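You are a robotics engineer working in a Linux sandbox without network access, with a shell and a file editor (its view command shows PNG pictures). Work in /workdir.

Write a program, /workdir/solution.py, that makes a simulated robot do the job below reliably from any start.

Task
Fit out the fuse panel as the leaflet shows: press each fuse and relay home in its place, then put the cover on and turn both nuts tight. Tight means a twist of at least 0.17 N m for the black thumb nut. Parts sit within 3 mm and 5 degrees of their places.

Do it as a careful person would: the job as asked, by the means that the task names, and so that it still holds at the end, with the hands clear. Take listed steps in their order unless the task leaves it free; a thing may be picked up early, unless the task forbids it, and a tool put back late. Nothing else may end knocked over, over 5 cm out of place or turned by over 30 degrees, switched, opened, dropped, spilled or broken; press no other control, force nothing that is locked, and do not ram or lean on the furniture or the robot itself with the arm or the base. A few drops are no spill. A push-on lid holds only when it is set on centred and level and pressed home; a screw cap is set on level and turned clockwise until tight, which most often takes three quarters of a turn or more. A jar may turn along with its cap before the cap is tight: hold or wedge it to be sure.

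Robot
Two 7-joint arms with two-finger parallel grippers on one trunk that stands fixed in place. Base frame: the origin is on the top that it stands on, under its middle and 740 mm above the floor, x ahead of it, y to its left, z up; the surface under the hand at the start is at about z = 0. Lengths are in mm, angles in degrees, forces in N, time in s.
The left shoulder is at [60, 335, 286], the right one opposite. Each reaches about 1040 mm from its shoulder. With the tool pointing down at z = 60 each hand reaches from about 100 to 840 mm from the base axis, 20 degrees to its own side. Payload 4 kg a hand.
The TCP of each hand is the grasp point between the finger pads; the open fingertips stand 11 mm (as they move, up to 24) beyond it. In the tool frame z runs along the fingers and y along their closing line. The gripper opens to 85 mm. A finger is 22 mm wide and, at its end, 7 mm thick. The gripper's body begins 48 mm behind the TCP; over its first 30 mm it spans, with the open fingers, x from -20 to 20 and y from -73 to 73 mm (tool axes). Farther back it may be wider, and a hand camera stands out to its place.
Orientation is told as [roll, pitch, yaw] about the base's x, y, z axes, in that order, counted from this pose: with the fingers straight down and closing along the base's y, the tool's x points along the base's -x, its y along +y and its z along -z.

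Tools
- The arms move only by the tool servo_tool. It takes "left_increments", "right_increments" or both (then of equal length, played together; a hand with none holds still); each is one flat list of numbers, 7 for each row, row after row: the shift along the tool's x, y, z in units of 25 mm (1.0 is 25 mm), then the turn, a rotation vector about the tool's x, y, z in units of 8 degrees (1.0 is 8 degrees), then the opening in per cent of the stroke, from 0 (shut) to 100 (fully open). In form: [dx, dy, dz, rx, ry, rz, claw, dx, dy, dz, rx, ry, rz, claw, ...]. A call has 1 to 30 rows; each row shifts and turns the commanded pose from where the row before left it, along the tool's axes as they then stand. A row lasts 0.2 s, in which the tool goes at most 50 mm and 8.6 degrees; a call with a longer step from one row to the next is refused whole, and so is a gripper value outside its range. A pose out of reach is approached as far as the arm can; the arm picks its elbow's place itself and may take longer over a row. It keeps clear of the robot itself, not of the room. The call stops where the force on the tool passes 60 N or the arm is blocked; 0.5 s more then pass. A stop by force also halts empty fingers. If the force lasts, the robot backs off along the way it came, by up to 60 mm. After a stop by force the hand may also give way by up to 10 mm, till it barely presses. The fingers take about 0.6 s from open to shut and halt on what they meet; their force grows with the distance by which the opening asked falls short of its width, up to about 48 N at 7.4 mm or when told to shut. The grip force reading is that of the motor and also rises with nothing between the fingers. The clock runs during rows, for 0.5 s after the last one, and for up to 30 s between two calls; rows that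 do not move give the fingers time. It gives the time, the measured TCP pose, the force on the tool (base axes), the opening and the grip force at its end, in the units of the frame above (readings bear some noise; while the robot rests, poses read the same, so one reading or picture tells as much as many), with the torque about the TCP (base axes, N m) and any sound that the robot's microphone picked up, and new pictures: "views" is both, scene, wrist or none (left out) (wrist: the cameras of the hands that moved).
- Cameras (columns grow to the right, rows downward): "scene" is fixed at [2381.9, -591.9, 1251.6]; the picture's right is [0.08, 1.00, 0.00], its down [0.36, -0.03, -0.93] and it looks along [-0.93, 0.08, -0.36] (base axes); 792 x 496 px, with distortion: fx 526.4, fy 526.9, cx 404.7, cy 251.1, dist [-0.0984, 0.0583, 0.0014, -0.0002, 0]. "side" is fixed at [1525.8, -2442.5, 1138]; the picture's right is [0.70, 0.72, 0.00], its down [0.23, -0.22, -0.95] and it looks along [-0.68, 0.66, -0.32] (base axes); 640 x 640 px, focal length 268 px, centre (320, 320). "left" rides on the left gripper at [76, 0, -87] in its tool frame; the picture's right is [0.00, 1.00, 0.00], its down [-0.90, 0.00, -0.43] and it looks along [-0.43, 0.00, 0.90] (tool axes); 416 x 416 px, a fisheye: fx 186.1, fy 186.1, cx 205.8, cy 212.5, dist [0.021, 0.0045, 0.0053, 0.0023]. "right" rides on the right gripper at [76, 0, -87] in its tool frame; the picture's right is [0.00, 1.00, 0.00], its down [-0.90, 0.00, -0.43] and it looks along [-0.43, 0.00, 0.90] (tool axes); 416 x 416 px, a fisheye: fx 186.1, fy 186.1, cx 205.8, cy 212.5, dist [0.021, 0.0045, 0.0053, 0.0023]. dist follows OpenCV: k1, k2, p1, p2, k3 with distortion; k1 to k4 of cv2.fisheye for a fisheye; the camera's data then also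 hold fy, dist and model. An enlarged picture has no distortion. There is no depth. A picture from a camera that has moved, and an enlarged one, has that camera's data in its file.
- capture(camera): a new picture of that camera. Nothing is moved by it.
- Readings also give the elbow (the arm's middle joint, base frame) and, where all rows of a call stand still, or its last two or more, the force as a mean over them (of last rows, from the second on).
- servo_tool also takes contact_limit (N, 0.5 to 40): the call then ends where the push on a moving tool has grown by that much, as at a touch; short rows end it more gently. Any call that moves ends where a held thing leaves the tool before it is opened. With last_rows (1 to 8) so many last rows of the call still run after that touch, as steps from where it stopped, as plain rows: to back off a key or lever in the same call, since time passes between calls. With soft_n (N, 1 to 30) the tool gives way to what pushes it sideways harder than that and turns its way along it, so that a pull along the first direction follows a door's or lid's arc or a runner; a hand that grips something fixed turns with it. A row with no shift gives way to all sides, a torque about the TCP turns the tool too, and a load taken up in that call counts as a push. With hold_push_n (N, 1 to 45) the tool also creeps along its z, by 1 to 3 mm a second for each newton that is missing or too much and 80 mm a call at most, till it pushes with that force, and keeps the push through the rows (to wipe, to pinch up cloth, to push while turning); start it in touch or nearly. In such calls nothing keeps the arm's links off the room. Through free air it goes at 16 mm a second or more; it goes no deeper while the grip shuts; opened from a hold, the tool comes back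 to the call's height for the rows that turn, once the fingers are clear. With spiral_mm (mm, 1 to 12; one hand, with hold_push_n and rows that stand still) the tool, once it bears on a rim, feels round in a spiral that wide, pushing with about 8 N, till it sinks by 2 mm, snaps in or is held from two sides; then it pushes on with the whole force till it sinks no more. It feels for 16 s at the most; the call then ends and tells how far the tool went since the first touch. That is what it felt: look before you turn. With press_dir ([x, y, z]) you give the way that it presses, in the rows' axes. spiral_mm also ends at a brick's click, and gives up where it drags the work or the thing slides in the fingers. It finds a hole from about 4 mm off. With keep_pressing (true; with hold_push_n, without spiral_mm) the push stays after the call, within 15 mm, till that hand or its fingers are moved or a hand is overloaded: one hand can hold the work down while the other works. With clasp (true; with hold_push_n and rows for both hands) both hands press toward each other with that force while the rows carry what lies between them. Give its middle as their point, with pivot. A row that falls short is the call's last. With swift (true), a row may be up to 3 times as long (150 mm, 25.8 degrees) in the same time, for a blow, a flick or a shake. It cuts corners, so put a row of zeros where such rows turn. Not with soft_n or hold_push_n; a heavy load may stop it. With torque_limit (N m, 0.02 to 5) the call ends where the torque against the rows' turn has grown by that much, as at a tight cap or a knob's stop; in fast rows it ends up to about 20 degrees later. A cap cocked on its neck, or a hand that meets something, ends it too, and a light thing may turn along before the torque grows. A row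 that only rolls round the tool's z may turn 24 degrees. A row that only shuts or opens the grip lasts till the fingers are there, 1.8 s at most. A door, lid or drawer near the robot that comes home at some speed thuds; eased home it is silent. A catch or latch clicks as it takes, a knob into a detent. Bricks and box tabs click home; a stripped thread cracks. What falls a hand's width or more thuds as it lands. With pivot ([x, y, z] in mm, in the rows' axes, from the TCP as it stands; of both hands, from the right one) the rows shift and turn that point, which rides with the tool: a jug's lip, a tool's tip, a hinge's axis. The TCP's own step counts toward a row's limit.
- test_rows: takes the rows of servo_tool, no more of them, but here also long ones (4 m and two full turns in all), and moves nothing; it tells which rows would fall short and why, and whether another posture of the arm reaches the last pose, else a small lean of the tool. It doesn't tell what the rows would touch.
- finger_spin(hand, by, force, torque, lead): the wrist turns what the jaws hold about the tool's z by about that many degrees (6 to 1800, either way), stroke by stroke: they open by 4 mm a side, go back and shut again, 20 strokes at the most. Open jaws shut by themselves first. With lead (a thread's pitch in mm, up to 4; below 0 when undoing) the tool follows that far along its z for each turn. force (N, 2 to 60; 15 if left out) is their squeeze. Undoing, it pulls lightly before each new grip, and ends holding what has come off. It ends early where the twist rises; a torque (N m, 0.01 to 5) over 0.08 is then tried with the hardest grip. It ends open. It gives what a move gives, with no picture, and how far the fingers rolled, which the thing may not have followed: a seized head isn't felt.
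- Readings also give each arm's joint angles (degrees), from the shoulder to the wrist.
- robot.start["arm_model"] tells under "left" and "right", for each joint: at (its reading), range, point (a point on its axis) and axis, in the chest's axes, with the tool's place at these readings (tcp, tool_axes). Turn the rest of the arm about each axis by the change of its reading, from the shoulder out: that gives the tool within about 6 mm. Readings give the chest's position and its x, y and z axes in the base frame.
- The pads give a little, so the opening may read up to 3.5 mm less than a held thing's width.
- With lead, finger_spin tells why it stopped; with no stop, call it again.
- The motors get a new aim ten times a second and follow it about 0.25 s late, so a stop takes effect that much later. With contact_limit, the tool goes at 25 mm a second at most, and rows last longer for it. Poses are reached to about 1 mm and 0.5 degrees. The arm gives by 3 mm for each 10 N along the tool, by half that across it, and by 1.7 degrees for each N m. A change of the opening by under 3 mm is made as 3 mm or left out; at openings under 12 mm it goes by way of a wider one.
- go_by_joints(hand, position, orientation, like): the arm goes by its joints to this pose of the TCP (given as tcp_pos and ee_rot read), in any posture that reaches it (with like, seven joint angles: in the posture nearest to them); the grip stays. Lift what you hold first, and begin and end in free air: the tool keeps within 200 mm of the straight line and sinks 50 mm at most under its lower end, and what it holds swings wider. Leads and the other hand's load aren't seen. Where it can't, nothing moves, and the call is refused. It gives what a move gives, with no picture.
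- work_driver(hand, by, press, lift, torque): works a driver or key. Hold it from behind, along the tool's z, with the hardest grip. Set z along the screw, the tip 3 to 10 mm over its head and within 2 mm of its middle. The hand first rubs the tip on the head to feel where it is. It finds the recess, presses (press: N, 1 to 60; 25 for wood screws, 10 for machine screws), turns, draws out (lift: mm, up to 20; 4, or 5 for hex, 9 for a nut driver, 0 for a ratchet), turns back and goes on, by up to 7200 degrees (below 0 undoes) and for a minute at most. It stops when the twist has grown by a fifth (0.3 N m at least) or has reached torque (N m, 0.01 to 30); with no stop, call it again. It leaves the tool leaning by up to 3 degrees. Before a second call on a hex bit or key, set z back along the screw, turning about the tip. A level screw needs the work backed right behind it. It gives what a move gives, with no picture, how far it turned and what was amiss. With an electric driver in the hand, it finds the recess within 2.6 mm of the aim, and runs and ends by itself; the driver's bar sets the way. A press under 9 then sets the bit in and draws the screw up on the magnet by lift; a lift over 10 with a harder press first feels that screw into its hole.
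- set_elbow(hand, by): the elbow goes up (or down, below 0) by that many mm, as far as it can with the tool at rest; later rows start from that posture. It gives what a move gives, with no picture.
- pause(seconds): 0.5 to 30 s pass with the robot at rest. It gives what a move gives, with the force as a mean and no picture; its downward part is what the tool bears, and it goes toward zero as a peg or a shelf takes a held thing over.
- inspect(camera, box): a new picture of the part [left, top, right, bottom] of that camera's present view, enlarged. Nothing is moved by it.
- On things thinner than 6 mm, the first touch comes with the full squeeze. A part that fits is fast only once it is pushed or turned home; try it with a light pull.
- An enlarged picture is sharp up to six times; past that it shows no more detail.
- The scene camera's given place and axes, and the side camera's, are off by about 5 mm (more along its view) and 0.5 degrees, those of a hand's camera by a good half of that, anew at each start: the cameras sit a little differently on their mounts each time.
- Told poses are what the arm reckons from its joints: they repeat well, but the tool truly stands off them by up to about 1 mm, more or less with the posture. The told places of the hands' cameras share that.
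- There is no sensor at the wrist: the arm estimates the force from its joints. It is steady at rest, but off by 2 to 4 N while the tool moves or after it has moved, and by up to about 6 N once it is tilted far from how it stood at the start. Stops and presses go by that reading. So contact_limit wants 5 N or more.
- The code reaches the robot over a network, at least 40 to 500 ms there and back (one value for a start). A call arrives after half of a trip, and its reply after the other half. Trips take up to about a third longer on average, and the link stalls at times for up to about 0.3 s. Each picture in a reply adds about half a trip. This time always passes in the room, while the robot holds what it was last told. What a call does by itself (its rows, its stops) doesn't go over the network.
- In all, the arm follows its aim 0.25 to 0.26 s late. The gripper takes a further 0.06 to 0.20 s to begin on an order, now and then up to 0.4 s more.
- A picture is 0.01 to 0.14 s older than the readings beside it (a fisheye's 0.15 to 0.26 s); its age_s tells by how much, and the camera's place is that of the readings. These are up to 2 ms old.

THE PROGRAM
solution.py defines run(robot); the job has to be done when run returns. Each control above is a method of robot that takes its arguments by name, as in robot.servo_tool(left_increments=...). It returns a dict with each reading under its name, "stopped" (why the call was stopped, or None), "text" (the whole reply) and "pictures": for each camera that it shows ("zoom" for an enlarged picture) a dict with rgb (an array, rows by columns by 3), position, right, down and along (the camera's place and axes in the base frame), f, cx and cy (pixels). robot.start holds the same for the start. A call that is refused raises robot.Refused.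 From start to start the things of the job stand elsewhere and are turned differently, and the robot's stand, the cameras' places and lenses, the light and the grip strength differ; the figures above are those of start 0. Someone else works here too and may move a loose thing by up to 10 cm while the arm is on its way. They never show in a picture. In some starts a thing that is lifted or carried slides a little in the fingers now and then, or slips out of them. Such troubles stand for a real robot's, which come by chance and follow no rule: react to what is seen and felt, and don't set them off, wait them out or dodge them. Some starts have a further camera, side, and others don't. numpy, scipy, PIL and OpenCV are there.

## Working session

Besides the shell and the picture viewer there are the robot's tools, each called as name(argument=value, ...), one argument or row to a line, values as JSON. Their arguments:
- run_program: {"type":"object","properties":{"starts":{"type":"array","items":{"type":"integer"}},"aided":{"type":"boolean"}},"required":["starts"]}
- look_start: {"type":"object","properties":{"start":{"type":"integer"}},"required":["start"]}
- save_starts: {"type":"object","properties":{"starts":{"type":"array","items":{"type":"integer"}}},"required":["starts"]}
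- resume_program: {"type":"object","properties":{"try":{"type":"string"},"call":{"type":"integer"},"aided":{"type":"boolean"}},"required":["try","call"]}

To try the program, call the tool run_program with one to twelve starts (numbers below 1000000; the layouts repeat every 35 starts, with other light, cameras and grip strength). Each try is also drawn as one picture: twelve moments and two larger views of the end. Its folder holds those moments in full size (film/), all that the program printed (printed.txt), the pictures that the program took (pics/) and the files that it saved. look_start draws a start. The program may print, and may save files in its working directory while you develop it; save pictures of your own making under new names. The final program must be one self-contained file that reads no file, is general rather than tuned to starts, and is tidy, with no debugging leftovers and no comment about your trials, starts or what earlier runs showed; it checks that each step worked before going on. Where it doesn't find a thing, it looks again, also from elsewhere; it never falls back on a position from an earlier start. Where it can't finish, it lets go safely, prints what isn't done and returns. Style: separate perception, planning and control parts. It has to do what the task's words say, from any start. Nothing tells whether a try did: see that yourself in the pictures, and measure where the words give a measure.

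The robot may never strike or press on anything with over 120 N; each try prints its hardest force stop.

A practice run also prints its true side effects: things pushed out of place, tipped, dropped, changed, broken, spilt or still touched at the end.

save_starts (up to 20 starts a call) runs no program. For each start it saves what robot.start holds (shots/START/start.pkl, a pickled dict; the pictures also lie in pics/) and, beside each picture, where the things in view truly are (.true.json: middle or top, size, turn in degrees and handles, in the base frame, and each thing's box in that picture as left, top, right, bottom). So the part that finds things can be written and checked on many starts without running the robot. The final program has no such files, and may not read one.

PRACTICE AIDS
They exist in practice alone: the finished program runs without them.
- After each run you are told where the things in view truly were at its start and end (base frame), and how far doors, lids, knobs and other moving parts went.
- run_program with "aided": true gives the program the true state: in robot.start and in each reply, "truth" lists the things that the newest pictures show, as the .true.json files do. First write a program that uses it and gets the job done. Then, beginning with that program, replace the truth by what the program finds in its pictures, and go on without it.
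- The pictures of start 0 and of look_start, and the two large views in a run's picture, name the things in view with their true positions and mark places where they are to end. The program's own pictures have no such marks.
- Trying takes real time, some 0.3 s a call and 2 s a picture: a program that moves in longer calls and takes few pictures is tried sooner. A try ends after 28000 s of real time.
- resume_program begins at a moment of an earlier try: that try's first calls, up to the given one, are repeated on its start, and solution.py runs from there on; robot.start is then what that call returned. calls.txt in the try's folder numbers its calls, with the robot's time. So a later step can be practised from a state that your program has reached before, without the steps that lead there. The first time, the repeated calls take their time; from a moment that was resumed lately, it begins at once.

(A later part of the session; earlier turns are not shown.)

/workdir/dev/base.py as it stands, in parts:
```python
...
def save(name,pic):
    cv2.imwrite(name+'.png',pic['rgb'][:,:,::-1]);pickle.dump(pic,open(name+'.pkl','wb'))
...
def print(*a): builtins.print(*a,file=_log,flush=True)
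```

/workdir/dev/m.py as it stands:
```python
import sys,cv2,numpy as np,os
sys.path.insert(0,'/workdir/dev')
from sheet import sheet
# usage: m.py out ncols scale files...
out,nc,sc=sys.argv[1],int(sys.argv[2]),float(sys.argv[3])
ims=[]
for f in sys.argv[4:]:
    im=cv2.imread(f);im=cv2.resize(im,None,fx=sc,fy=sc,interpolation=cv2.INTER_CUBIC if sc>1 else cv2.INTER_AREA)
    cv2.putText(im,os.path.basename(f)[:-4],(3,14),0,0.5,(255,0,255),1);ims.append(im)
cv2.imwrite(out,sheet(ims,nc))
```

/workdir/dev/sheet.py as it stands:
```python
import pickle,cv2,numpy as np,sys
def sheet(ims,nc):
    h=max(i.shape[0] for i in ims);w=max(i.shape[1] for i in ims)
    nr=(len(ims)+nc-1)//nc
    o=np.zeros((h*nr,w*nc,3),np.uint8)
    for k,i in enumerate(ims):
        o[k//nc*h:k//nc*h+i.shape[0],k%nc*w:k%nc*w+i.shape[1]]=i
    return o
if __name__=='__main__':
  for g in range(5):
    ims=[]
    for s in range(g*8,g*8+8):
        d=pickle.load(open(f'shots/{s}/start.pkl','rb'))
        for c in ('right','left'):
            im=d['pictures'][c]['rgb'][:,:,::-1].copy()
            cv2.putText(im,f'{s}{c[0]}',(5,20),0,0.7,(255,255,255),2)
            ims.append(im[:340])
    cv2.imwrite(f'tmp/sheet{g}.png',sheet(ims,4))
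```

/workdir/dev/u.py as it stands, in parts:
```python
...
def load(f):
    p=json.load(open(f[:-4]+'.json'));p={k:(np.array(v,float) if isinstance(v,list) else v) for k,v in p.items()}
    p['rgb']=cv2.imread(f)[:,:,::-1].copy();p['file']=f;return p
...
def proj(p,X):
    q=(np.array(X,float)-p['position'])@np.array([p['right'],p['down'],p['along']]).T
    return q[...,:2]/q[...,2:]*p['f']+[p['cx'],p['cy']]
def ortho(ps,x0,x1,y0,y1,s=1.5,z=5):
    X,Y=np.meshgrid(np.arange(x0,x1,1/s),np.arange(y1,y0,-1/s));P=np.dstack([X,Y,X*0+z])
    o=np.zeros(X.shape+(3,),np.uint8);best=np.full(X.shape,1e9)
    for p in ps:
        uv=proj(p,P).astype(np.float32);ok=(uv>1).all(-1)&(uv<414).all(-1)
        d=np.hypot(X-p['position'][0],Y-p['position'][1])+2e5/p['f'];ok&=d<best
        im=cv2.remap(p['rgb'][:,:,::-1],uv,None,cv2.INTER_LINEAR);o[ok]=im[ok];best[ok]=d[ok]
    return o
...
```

View /workdir/tmp/a.png

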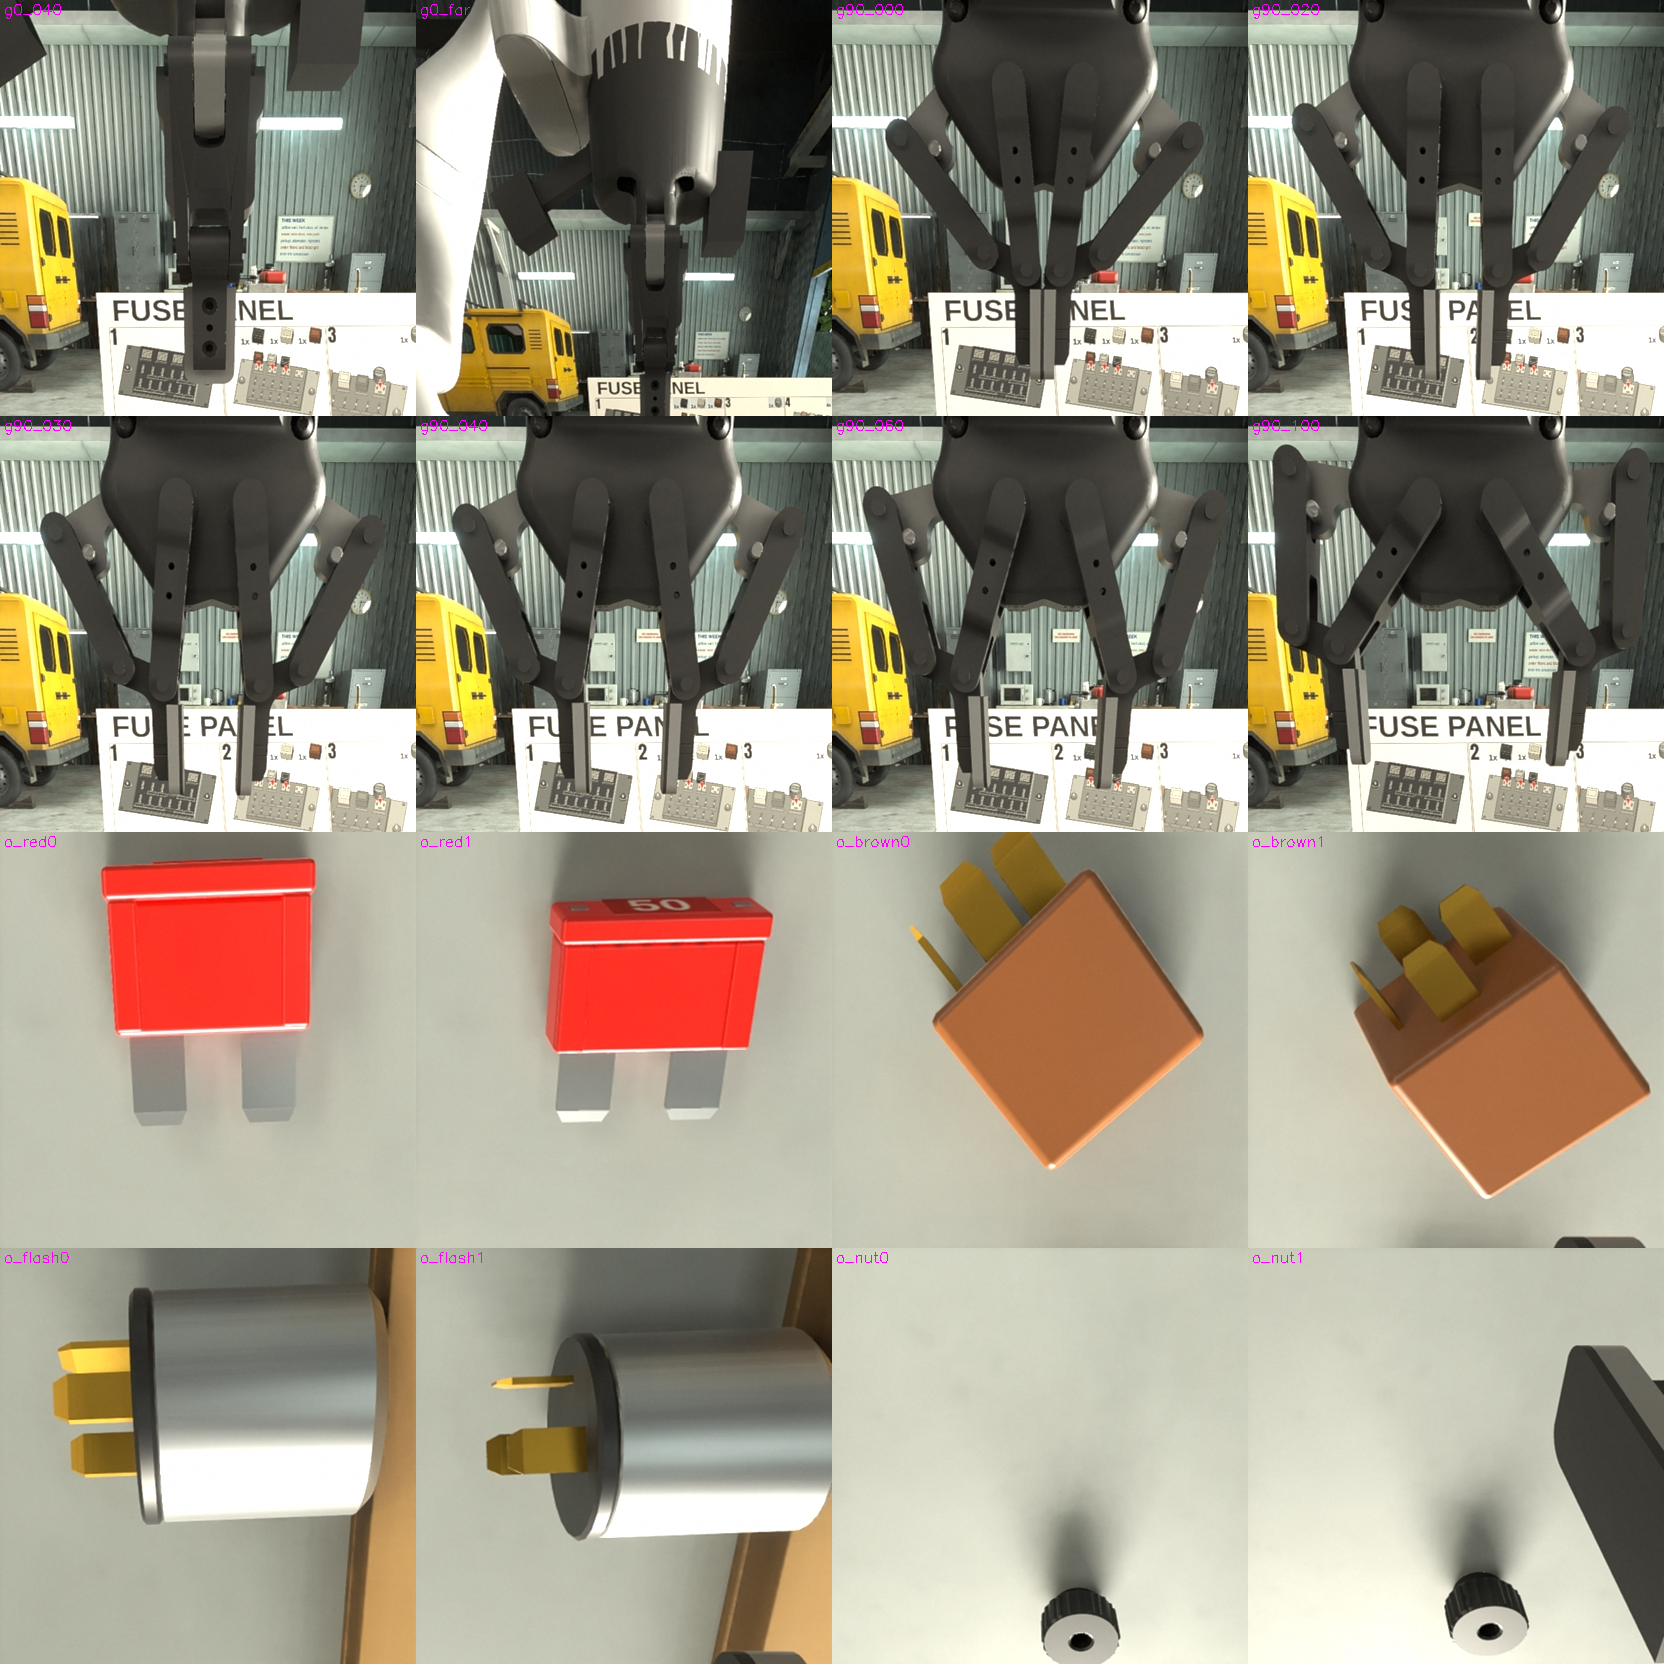

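```bash
cd /workdir && cat > dev/ba.py <<'E'
import sys;sys.path.insert(0,'dev')
from u import *
from scipy.optimize import least_squares
from scipy.spatial.transform import Rotation as Rot
d='runs/009_start0'
ps=[pickle.load(open(f,'rb')) for f in sorted(glob.glob(d+'/p??.pkl'))]
def cR(p): return np.array([p['right'],p['down'],p['along']])
C=np.array([581,-42.])
G=np.array([(x,y) for y in (-4,-52) for x in np.arange(6)*28-70]+[(x,47) for x in np.arange(4)*45-67.5])
def blobs(p,z=20,s=6):
    o=ortho([p],470,690,-130,50,s,z);g=o.mean(2)
    bg=np.median(g[g>0][::7]);
    lo=np.percentile(g[200:-200,200:-200][g[200:-200,200:-200]>0],40);hi=np.percentile(g[200:-200,200:-200],94)
    cs,_=cv2.findContours((g>(lo+hi)/2).astype(np.uint8),cv2.RETR_LIST,cv2.CHAIN_APPROX_NONE);out=[]
    for c in cs:
        (x,y),(w,h),a=cv2.minAreaRect(c);w,h=sorted((w/s,h/s));m=cv2.moments(c)
        if m['m00']<100*s*s or m['m00']/s/s/w/h<.9 or h>40: continue
        if g[np.clip(c[:,0,1][:,None]+[-4,4,0,0],0,g.shape[0]-1),np.clip(c[:,0,0][:,None]+[0,0,-4,4],0,g.shape[1]-1)].min()==0: continue
        X=[470+m['m10']/m['m00']/s,50-m['m01']/m['m00']/s,z];out.append((X,w,h))
    return out
obs=[];sz=[]
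for i,p in enumerate(ps):
    for X,w,h in blobs(p):
        dd=np.linalg.norm(G+C-X[:2],axis=1);j=dd.argmin()
        if dd[j]<12: obs.append((i,j,proj(p,X)));sz.append((j,w,h))
sz=np.array(sz);print(len(obs),np.median(sz[sz[:,0]<12],0),np.median(sz[sz[:,0]>=12],0))
def cal(p,v):
    q=dict(p);R=Rot.from_rotvec(v[3:6]).as_matrix()@cR(p);q['right'],q['down'],q['along']=R;q['position']=p['position']+cR(p).T@v[:3];return q
def res(v):
    r=[]
    for i,j,uv in obs:
        q=cal(ps[i],v);X=np.r_[v[7+2*j:9+2*j],v[6]]
        r.append((proj(q,X)-uv)*np.linalg.norm(X-q['position'])/q['f'])
    return np.ravel(r)
o=least_squares(res,np.r_[np.zeros(6),20,(G+C).ravel()]);v=o.x
np.set_printoptions(precision=2,suppress=True,linewidth=150)
print(v[:3],np.degrees(v[3:6]),v[6]);P=v[7:].reshape(-1,2);print(P.T);r=o.fun.reshape(-1,2);print('rms',r.std())
I=np.array([o[0] for o in obs])
for i in range(len(ps)): print(i,(I==i).sum(),r[I==i].mean(0),r[I==i].std(0), ps[i]['R'].T@(ps[i]['position']-ps[i]['tcp']))
np.save('tmp/cal9.npy',v[:6])
E
python3 dev/ba.py; d=runs/009_start0;python3 dev/m.py tmp/a.png 4 1 $d/s0[23].png $d/s0[67].png $d/r*.png $d/c*.png
```

```text
127 [ 5.5         6.33333333 29.33333333] [14.         28.33332825 28.33332825]
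[-0.53  3.03  6.63] [-0.13  0.07 -0.15] 24.145647968181617
[[509.81 537.8  565.82 593.86 621.9  649.93 509.63 537.64 565.67 593.7  621.73 649.76 514.06 557.97 602.07 646.11]
 [-39.83 -39.89 -39.97 -40.1  -40.16 -40.26 -85.8  -85.91 -86.04 -86.12 -86.22 -86.31  12.28  12.13  11.96  11.8 ]]
rms 0.06608939356063627
0 10 [0.  0.1] [0.05 0.05] [ 76.75  -0.83 -87.33]
1 9 [-0.07  0.07] [0.04 0.02] [ 76.75  -0.73 -87.33]
2 9 [0.04 0.01] [0.05 0.07] [ 76.75  -0.93 -87.23]
3 9 [-0.01 -0.06] [0.03 0.03] [ 76.75  -0.93 -87.23]
4 8 [ 0.06 -0.03] [0.04 0.03] [ 76.5   -0.92 -87.3 ]
5 8 [ 0.02 -0.07] [0.02 0.03] [ 76.5   -0.92 -87.3 ]
6 8 [0.02 0.  ] [0.04 0.05] [ 76.84  -0.77 -86.98]
7 8 [-0.   -0.04] [0.04 0.02] [ 76.84  -0.77 -86.98]
8 9 [-0.   0.1] [0.04 0.03] [ 76.7   -0.9  -87.17]
9 9 [-0.09  0.05] [0.03 0.03] [ 76.7   -0.9  -87.27]
10 10 [-0.04  0.02] [0.04 0.04] [ 76.7   -0.69 -87.21]
11 10 [0.03 0.01] [0.06 0.02] [ 76.7   -0.69 -87.21]
12 10 [ 0.03 -0.1 ] [0.05 0.04] [ 76.65  -0.77 -87.17]
13 10 [ 0.01 -0.07] [0.03 0.04] [ 76.65  -0.77 -87.17][ WARN:0@0.013] global loadsave.cpp:275 findDecoder imread_('runs/009_start0/s0[67].png'): can't open/read file: check file path/integrity
Traceback (most recent call last):
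  File "/workdir/dev/m.py", line 8, in <module>
    im=cv2.imread(f);im=cv2.resize(im,None,fx=sc,fy=sc,interpolation=cv2.INTER_CUBIC if sc>1 else cv2.INTER_AREA)
                        ~~~~~~~~~~^^^^^^^^^^^^^^^^^^^^^^^^^^^^^^^^^^^^^^^^^^^^^^^^^^^^^^^^^^^^^^^^^^^^^^^^^^^^^^^
cv2.error: OpenCV(4.12.0) /io/opencv/modules/imgproc/src/resize.cpp:4208: error: (-215:Assertion failed) !ssize.empty() in function 'resize'
```

View /workdir/tmp/a.png

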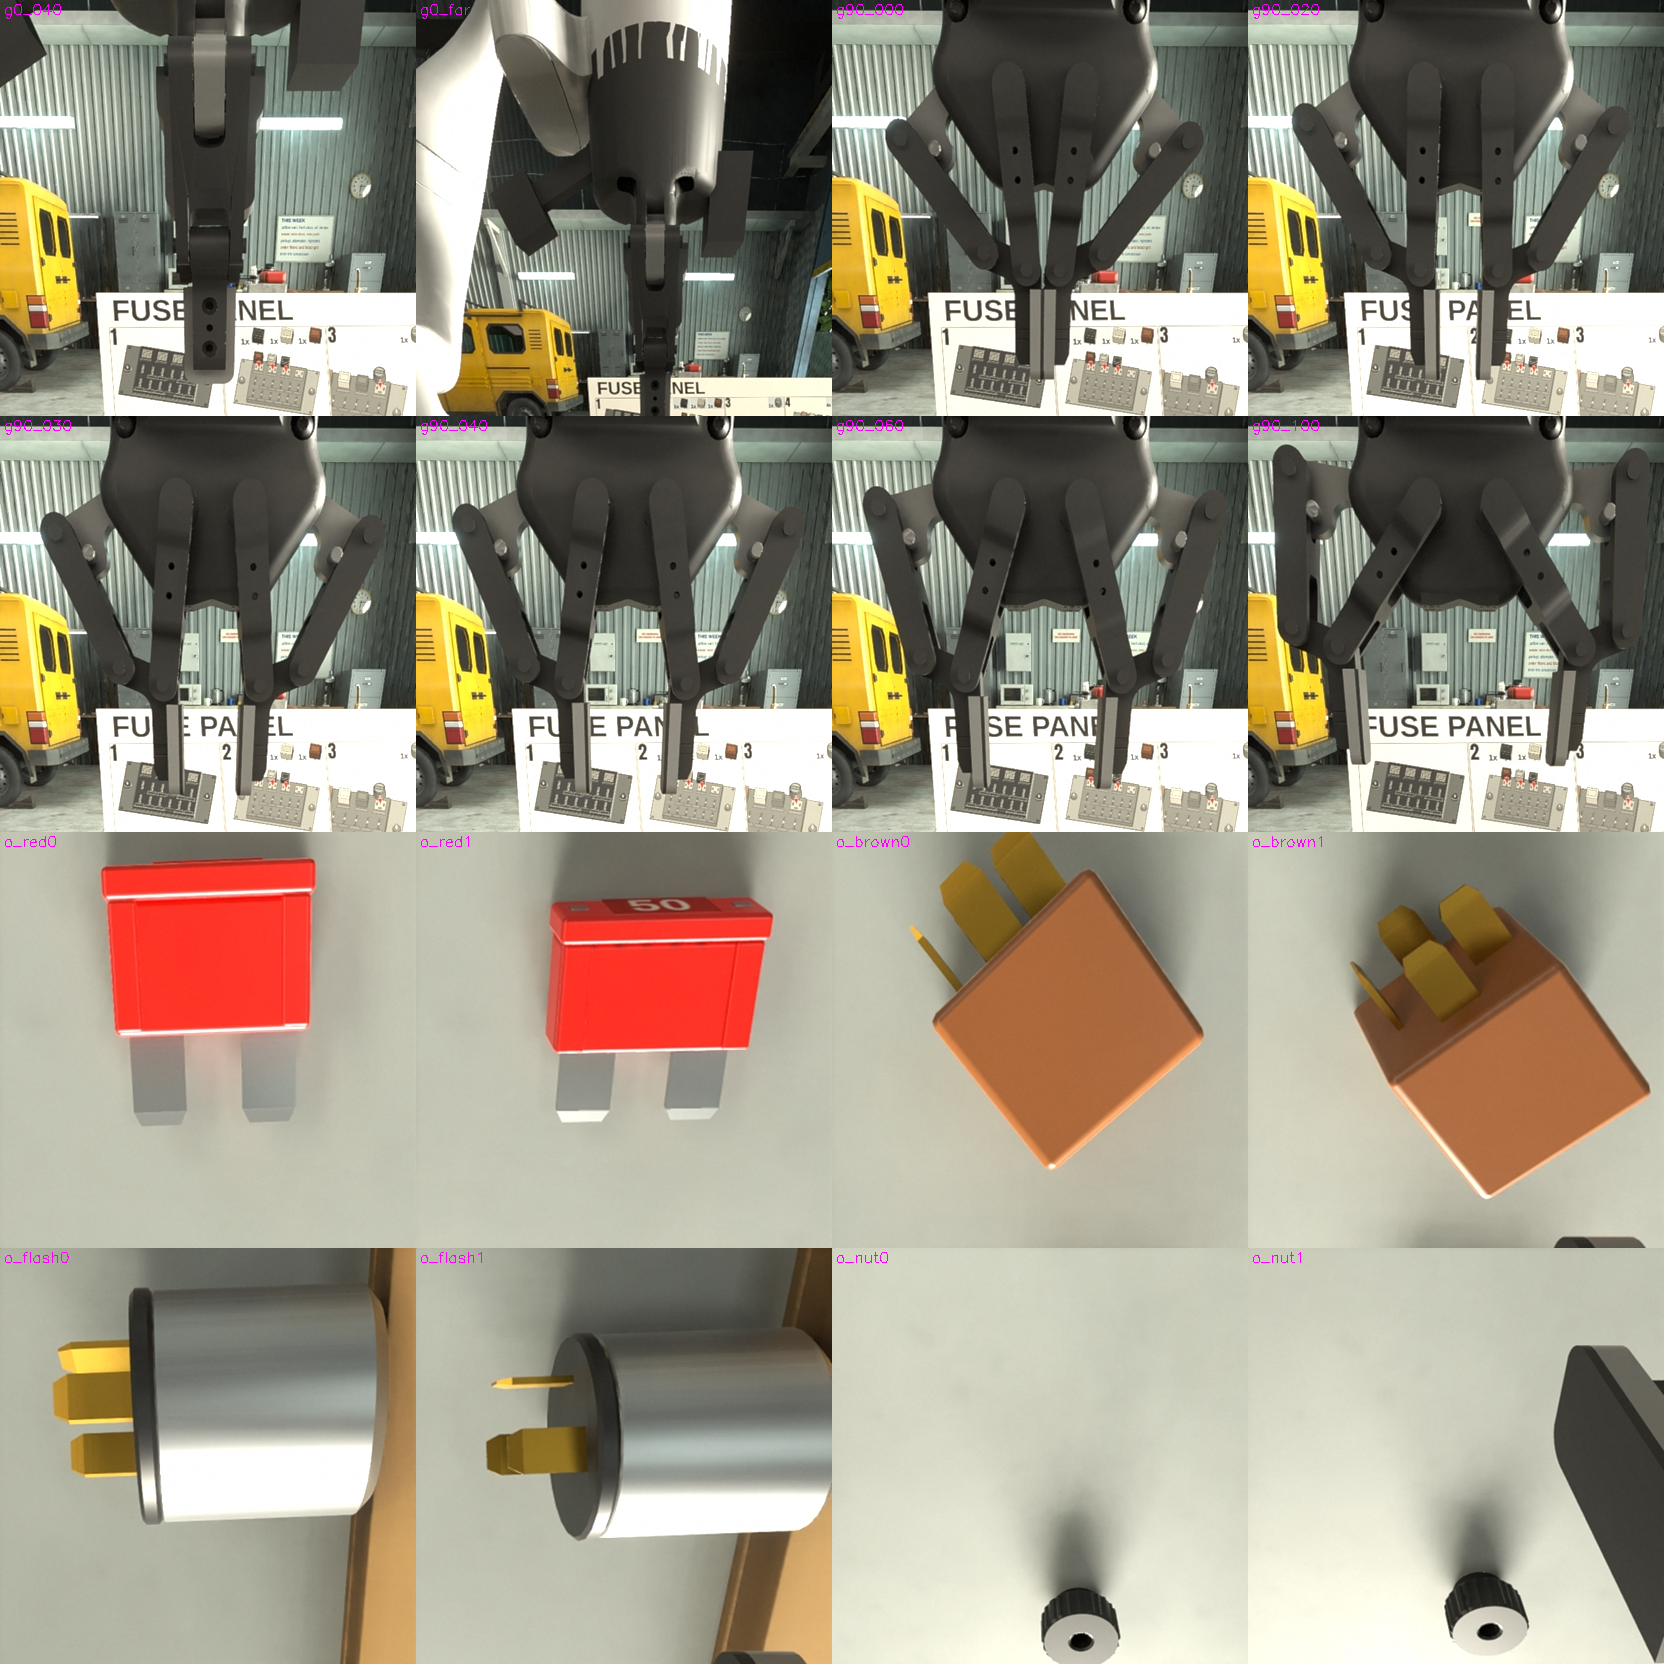

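```bash
cd /workdir
cat >> dev/u.py <<'E'
from scipy.spatial.transform import Rotation as Rot
def cR(p): return np.array([p['right'],p['down'],p['along']])
def cal(p,v):
    q=dict(p);R=Rot.from_rotvec(v[3:6]).as_matrix()@cR(p);q['right'],q['down'],q['along']=R;q['position']=p['position']+cR(p).T@v[:3];return q
def p9(n,panel=True):
    p=cal(pickle.load(open(f'/workdir/runs/009_start0/{n}.pkl','rb')),np.load('/workdir/tmp/cal9.npy'))
    if panel:
        R=Rot.from_euler('z',-0.2,degrees=True).as_matrix()
        p['position']=(p['position']-[579.85,-40.04,0])@R
        for k in ('right','down','along'): p[k]=p[k]@R
    return p
def ray(p,uv): return np.r_[(np.array(uv)-[p['cx'],p['cy']])/p['f'],1]@cR(p)
def atz(p,uv,z,ax=2): r=ray(p,uv);return p['position']+r*(z-p['position'][ax])/r[ax]
def boxe(x0,x1,y0,y1,z0,z1):
    V=np.array([[x,y,z] for x in(x0,x1) for y in (y0,y1) for z in (z0,z1)],float)
    return [(V[a],V[a|b]) for a in range(8) for b in (1,2,4) if not a&b]
def circ(x,y,z,r):
    a=np.linspace(0,2*np.pi,25);P=np.c_[x+r*np.cos(a),y+r*np.sin(a),a*0+z];return list(zip(P[:-1],P[1:]))
def over(p,E,s=1.5,col=(255,0,255)):
    im=cv2.resize(p['rgb'][:,:,::-1],None,fx=s,fy=s,interpolation=cv2.INTER_CUBIC)
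    im=(255*(im/255)**.75).astype(np.uint8);o=im.copy()
    for a,b in E:
        uv=((proj(p,[a,b])+.5)*s-.5)*16
        if np.abs(uv).max()<1e6: cv2.line(o,tuple(uv[0].astype(int)),tuple(uv[1].astype(int)),col,1,cv2.LINE_AA,4)
    return cv2.addWeighted(im,.5,o,.5,0)
np.set_printoptions(precision=2,suppress=True,linewidth=160)
E
python3 - <<'E'
import sys;sys.path.insert(0,'dev')
from u import *
# slot holes from the nearest view
ps=[p9('p%02d'%k) for k in (0,1,6,7,12,13,18,19) if os.path.exists('runs/009_start0/p%02d.pkl'%k)]
s=12
acc=0;n=0
for p in ps:
    o=ortho([p],0,90,-20,70,s,24.1).mean(2);acc=acc+o;n=n+(o>0)
g=acc/np.maximum(n,1)
cs,_=cv2.findContours((g>105).astype(np.uint8),cv2.RETR_LIST,cv2.CHAIN_APPROX_NONE)
for c in cs:
    x,y,w,h=cv2.boundingRect(c)
    if cv2.contourArea(c)>.85*w*h and w*h>8*s*s: print('c',round((x+(w-1)/2)/s,2),round(70-(y+(h-1)/2)/s,2),'size',round((w-1)/s,2),round((h-1)/s,2))
E=boxe(-128,128,-83,83,0,4)+boxe(-85,85,-73,73,4,24)
for x in(-114,114): E+=circ(x,0,4,10)+circ(x,0,16,10)+circ(x,0,32,3)
E+=boxe(-337,-163,-76,12,0,24)+boxe(-347,-153,-76,12,0,3)+boxe(-337,-163,48,86,0,24)+boxe(-347,-153,48,86,0,3)
ims=[over(p9(n),E) for n in ('s02','s03','s08','s09','r0','r1','r2','rr0','rr2')]
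cv2.imwrite('tmp/a.png',sheet(ims,3))
E
```

```text
c 13.67 -18.33 size 15.67 3.17
c 69.88 -18.29 size 11.58 3.25
c 70.25 -8.33 size 2.0 9.17
c 42.17 -8.33 size 2.0 9.17
c 14.17 -8.29 size 2.0 9.25
c 70.25 8.29 size 2.0 9.08
c 42.17 8.33 size 2.0 9.17
c 14.17 8.29 size 2.0 9.25
c 70.08 0.0 size 6.67 28.67
c 42.04 0.0 size 6.58 28.67
c 14.04 0.0 size 6.58 28.67
c 66.25 43.67 size 7.17 2.17
c 22.17 43.67 size 2.0 7.5
c 30.58 52.08 size 2.0 7.5
c 13.75 52.08 size 2.0 7.5
c 74.58 54.04 size 2.0 7.42
c 57.83 54.04 size 2.0 7.42
c 22.25 60.5 size 7.17 2.17
c 66.12 52.08 size 27.75 27.83
c 22.04 52.12 size 27.75 27.75
```

View /workdir/tmp/a.png

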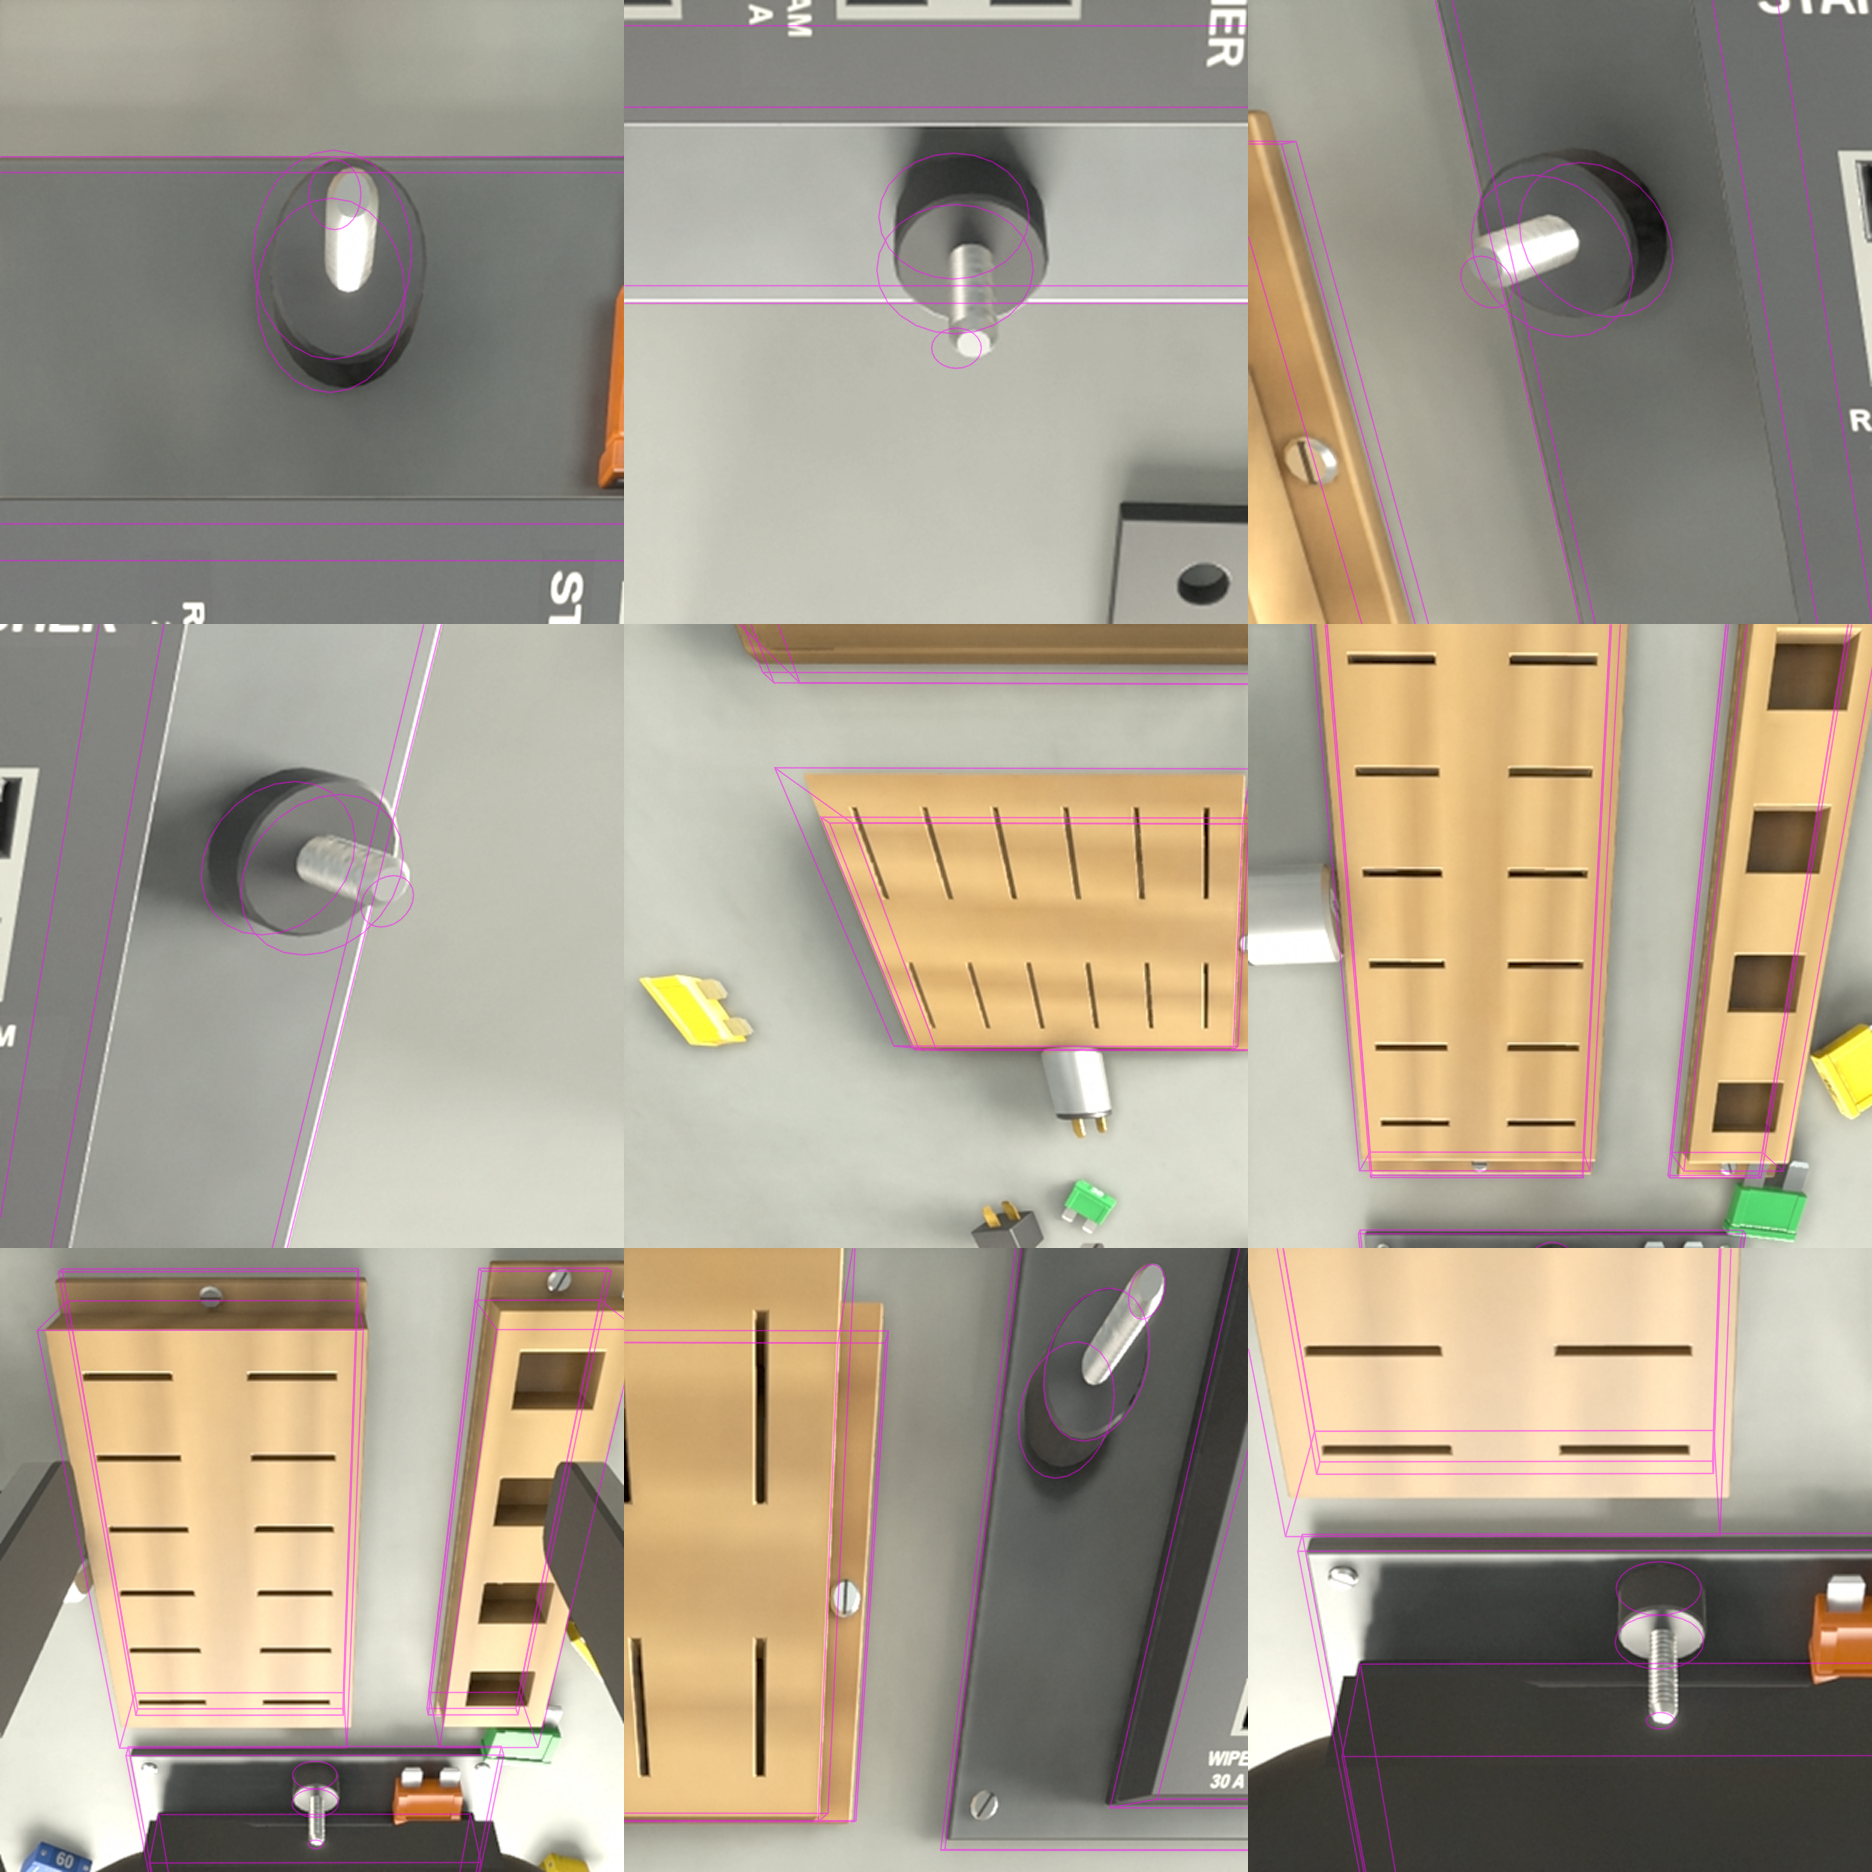

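```bash
cd /workdir && cat >> dev/u.py <<'E'
def tri(*obs):
    A=0;b=0
    for p,uv in obs:
        r=ray(p,uv);r/=np.linalg.norm(r);M=np.eye(3)-np.outer(r,r);A=A+M;b=b+M@p['position']
    return np.linalg.solve(A,b)
E
python3 - <<'E'
import sys;sys.path.insert(0,'dev')
from u import *
N=('s02','s03','s08','s09','r0','r1','r2','rr0','rr2');P=[p9(n) for n in N]
def o(x,y): return P[y//624*3+x//624],((x%624+.5)/1.5-.5,(y%624+.5)/1.5-.5)
print('stud',tri(o(352,190),o(1487,266),o(1147,1285),o(1662,1717)),tri(o(973,344),o(388,883)))
print('boss',tri(o(971,257),o(317,857)),tri(o(1660,1633),o(1555,239)))
print('rack',tri(o(805,774),o(366,1330)),tri(o(48,1330),o(915,1047)),tri(o(1244,774),o(1728,1497)))
print('relay rack',tri(o(441,1726),o(1687,1163)),tri(o(540,1726),o(1787,1163)),atz(*o(499,1312),16),atz(*o(499,1312),15))
print('lip',[atz(*o(*q),3) for q in ((55,1278),(365,1278),(881,1304),(490,1262))])
print('pocket',[atz(*o(*q),15) for q in ((521,1351),(593,1409),(1719,1083),(1776,1132))])
print('slot',[atz(*o(*q),16) for q in ((84,1376),(171,1376),(248,1376),(336,1376),(1560,1449))])
print('block',[atz(*o(*q),24) for q in ((300,498),(900,124),(1153,1796))],[atz(*o(*q),4) for q in ((948,1838),(700,301))])
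for n in ('o_nut0','o_nut1'): print(n,p9(n,False)['position'])
a,b=p9('o_nut0',False),p9('o_nut1',False);X=tri((a,(1080-832,1641-1248)),(b,(1489-1248,1631-1248)));print(X,atz(b,(1449-1248,1631-1248),X[2]),atz(b,(1529-1248,1628-1248),X[2]))
a,b=p9('o_red0',False),p9('o_red1',False)
for q in (((102,868),(315,860),8.5),((104,897),(313,890),8.9),((116,1035),(310,1028),8),((130,1040),(184,1038),4.8),((241,1036),(296,1034),4.8),((138,1125),(181,1124),4.5),((134,1112),(186,1110),4.8)): print('fuse',atz(a,(q[0][0],q[0][1]-832),q[2]),atz(a,(q[1][0],q[1][1]-832),q[2]))
a=p9('o_brown0',False);Q=np.array([atz(a,(x-832,y-832),27.3) for x,y in ((931,1021),(1088,866),(1207,1037),(1051,1172))]);print('relay',np.linalg.norm(Q-np.roll(Q,1,0),axis=1))
a=p9('o_flash0',False)
for x,y in ((131,1289),(152,1289),(372,1285),(142,1523),(162,1522),(360,1513),(58,1357),(53,1397),(70,1455)): print('fl',atz(a,(x,y-1248),15.5))
T=Rot.from_euler('z',-2,degrees=True).as_matrix()
E=boxe(-92,92,-78,78,0,50)+boxe(-30,30,-6,6,50,68)+boxe(-126,-92,-14,14,0,4)+circ(-114,0,4,3.5)
E=[(T@a+[872,-7,0],T@b+[872,-7,0]) for a,b in E]
cv2.imwrite('tmp/a.png',sheet([over(p9(n,False),E) for n in ('c0','cc0','ccc0','c1','cc1','ccc1')],3))
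E
```

```text
stud [-114.11    1.34   31.4 ] [113.86   2.04  31.5 ]
boss [114.18   2.04  13.26] [-114.17    1.09   14.01]
rack [-333.58   14.29   16.76] [-333.76  -76.21   16.14] [-164.87   14.45   17.35]
relay rack [-163.33   50.78   15.62] [-163.38   90.17   15.72] [-338.96   50.72   16.  ] [-338.59   51.04   15.  ]
lip [array([-345.01,  -77.22,    3.  ]), array([-344.86,   14.07,    3.  ]), array([-154.75,   15.54,    3.  ]), array([-349.63,   50.3 ,    3.  ])]
pocket [array([-326.58,   58.95,   15.  ]), array([-307.37,   83.5 ,   15.  ]), array([-194.42,   60.02,   15.  ]), array([-175.64,   84.55,   15.  ])]
slot [array([-319.23,  -68.47,   16.  ]), array([-319.19,  -42.95,   16.  ]), array([-319.15,  -20.37,   16.  ]), array([-319.1 ,    5.45,   16.  ]), array([-178.21,  -20.3 ,   16.  ])]
block [array([-87.67,  -4.02,  24.  ]), array([87.38, -6.7 , 24.  ]), array([-86.05, -72.46,  24.  ])] [array([-127.41,  -80.3 ,    4.  ]), array([127.71, -34.4 ,   4.  ])]
o_nut0 [ 705.78 -205.24  160.51]
o_nut1 [ 656.19 -251.35  163.43]
[ 861.9  -188.41   12.74] [ 863.11 -201.2    12.74] [ 861.88 -176.61   12.74]
fuse [ 563.66 -264.32    8.5 ] [ 562.88 -235.3     8.5 ]
fuse [ 567.09 -264.18    8.9 ] [ 566.41 -235.46    8.9 ]
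fuse [ 584.27 -263.39    8.  ] [ 583.49 -235.09    8.  ]
fuse [ 584.95 -261.6     4.8 ] [ 584.72 -253.53    4.8 ]
fuse [ 584.5  -245.02    4.8 ] [ 584.27 -236.83    4.8 ]
fuse [ 596.9  -260.85    4.5 ] [ 596.79 -254.18    4.5 ]
fuse [ 594.99 -261.38    4.8 ] [ 594.75 -253.37    4.8 ]
relay [25.5  27.21 25.72 27.44]
fl [ 314.14 -151.45   15.5 ]
fl [ 314.13 -148.52   15.5 ]
fl [ 313.63 -117.85   15.5 ]
fl [ 344.7  -150.66   15.5 ]
fl [ 344.55 -147.58   15.5 ]
fl [ 343.23 -117.17   15.5 ]
fl [ 322.41 -162.17   15.5 ]
fl [ 327.5  -163.23   15.5 ]
fl [ 335.19 -161.2    15.5 ]
```

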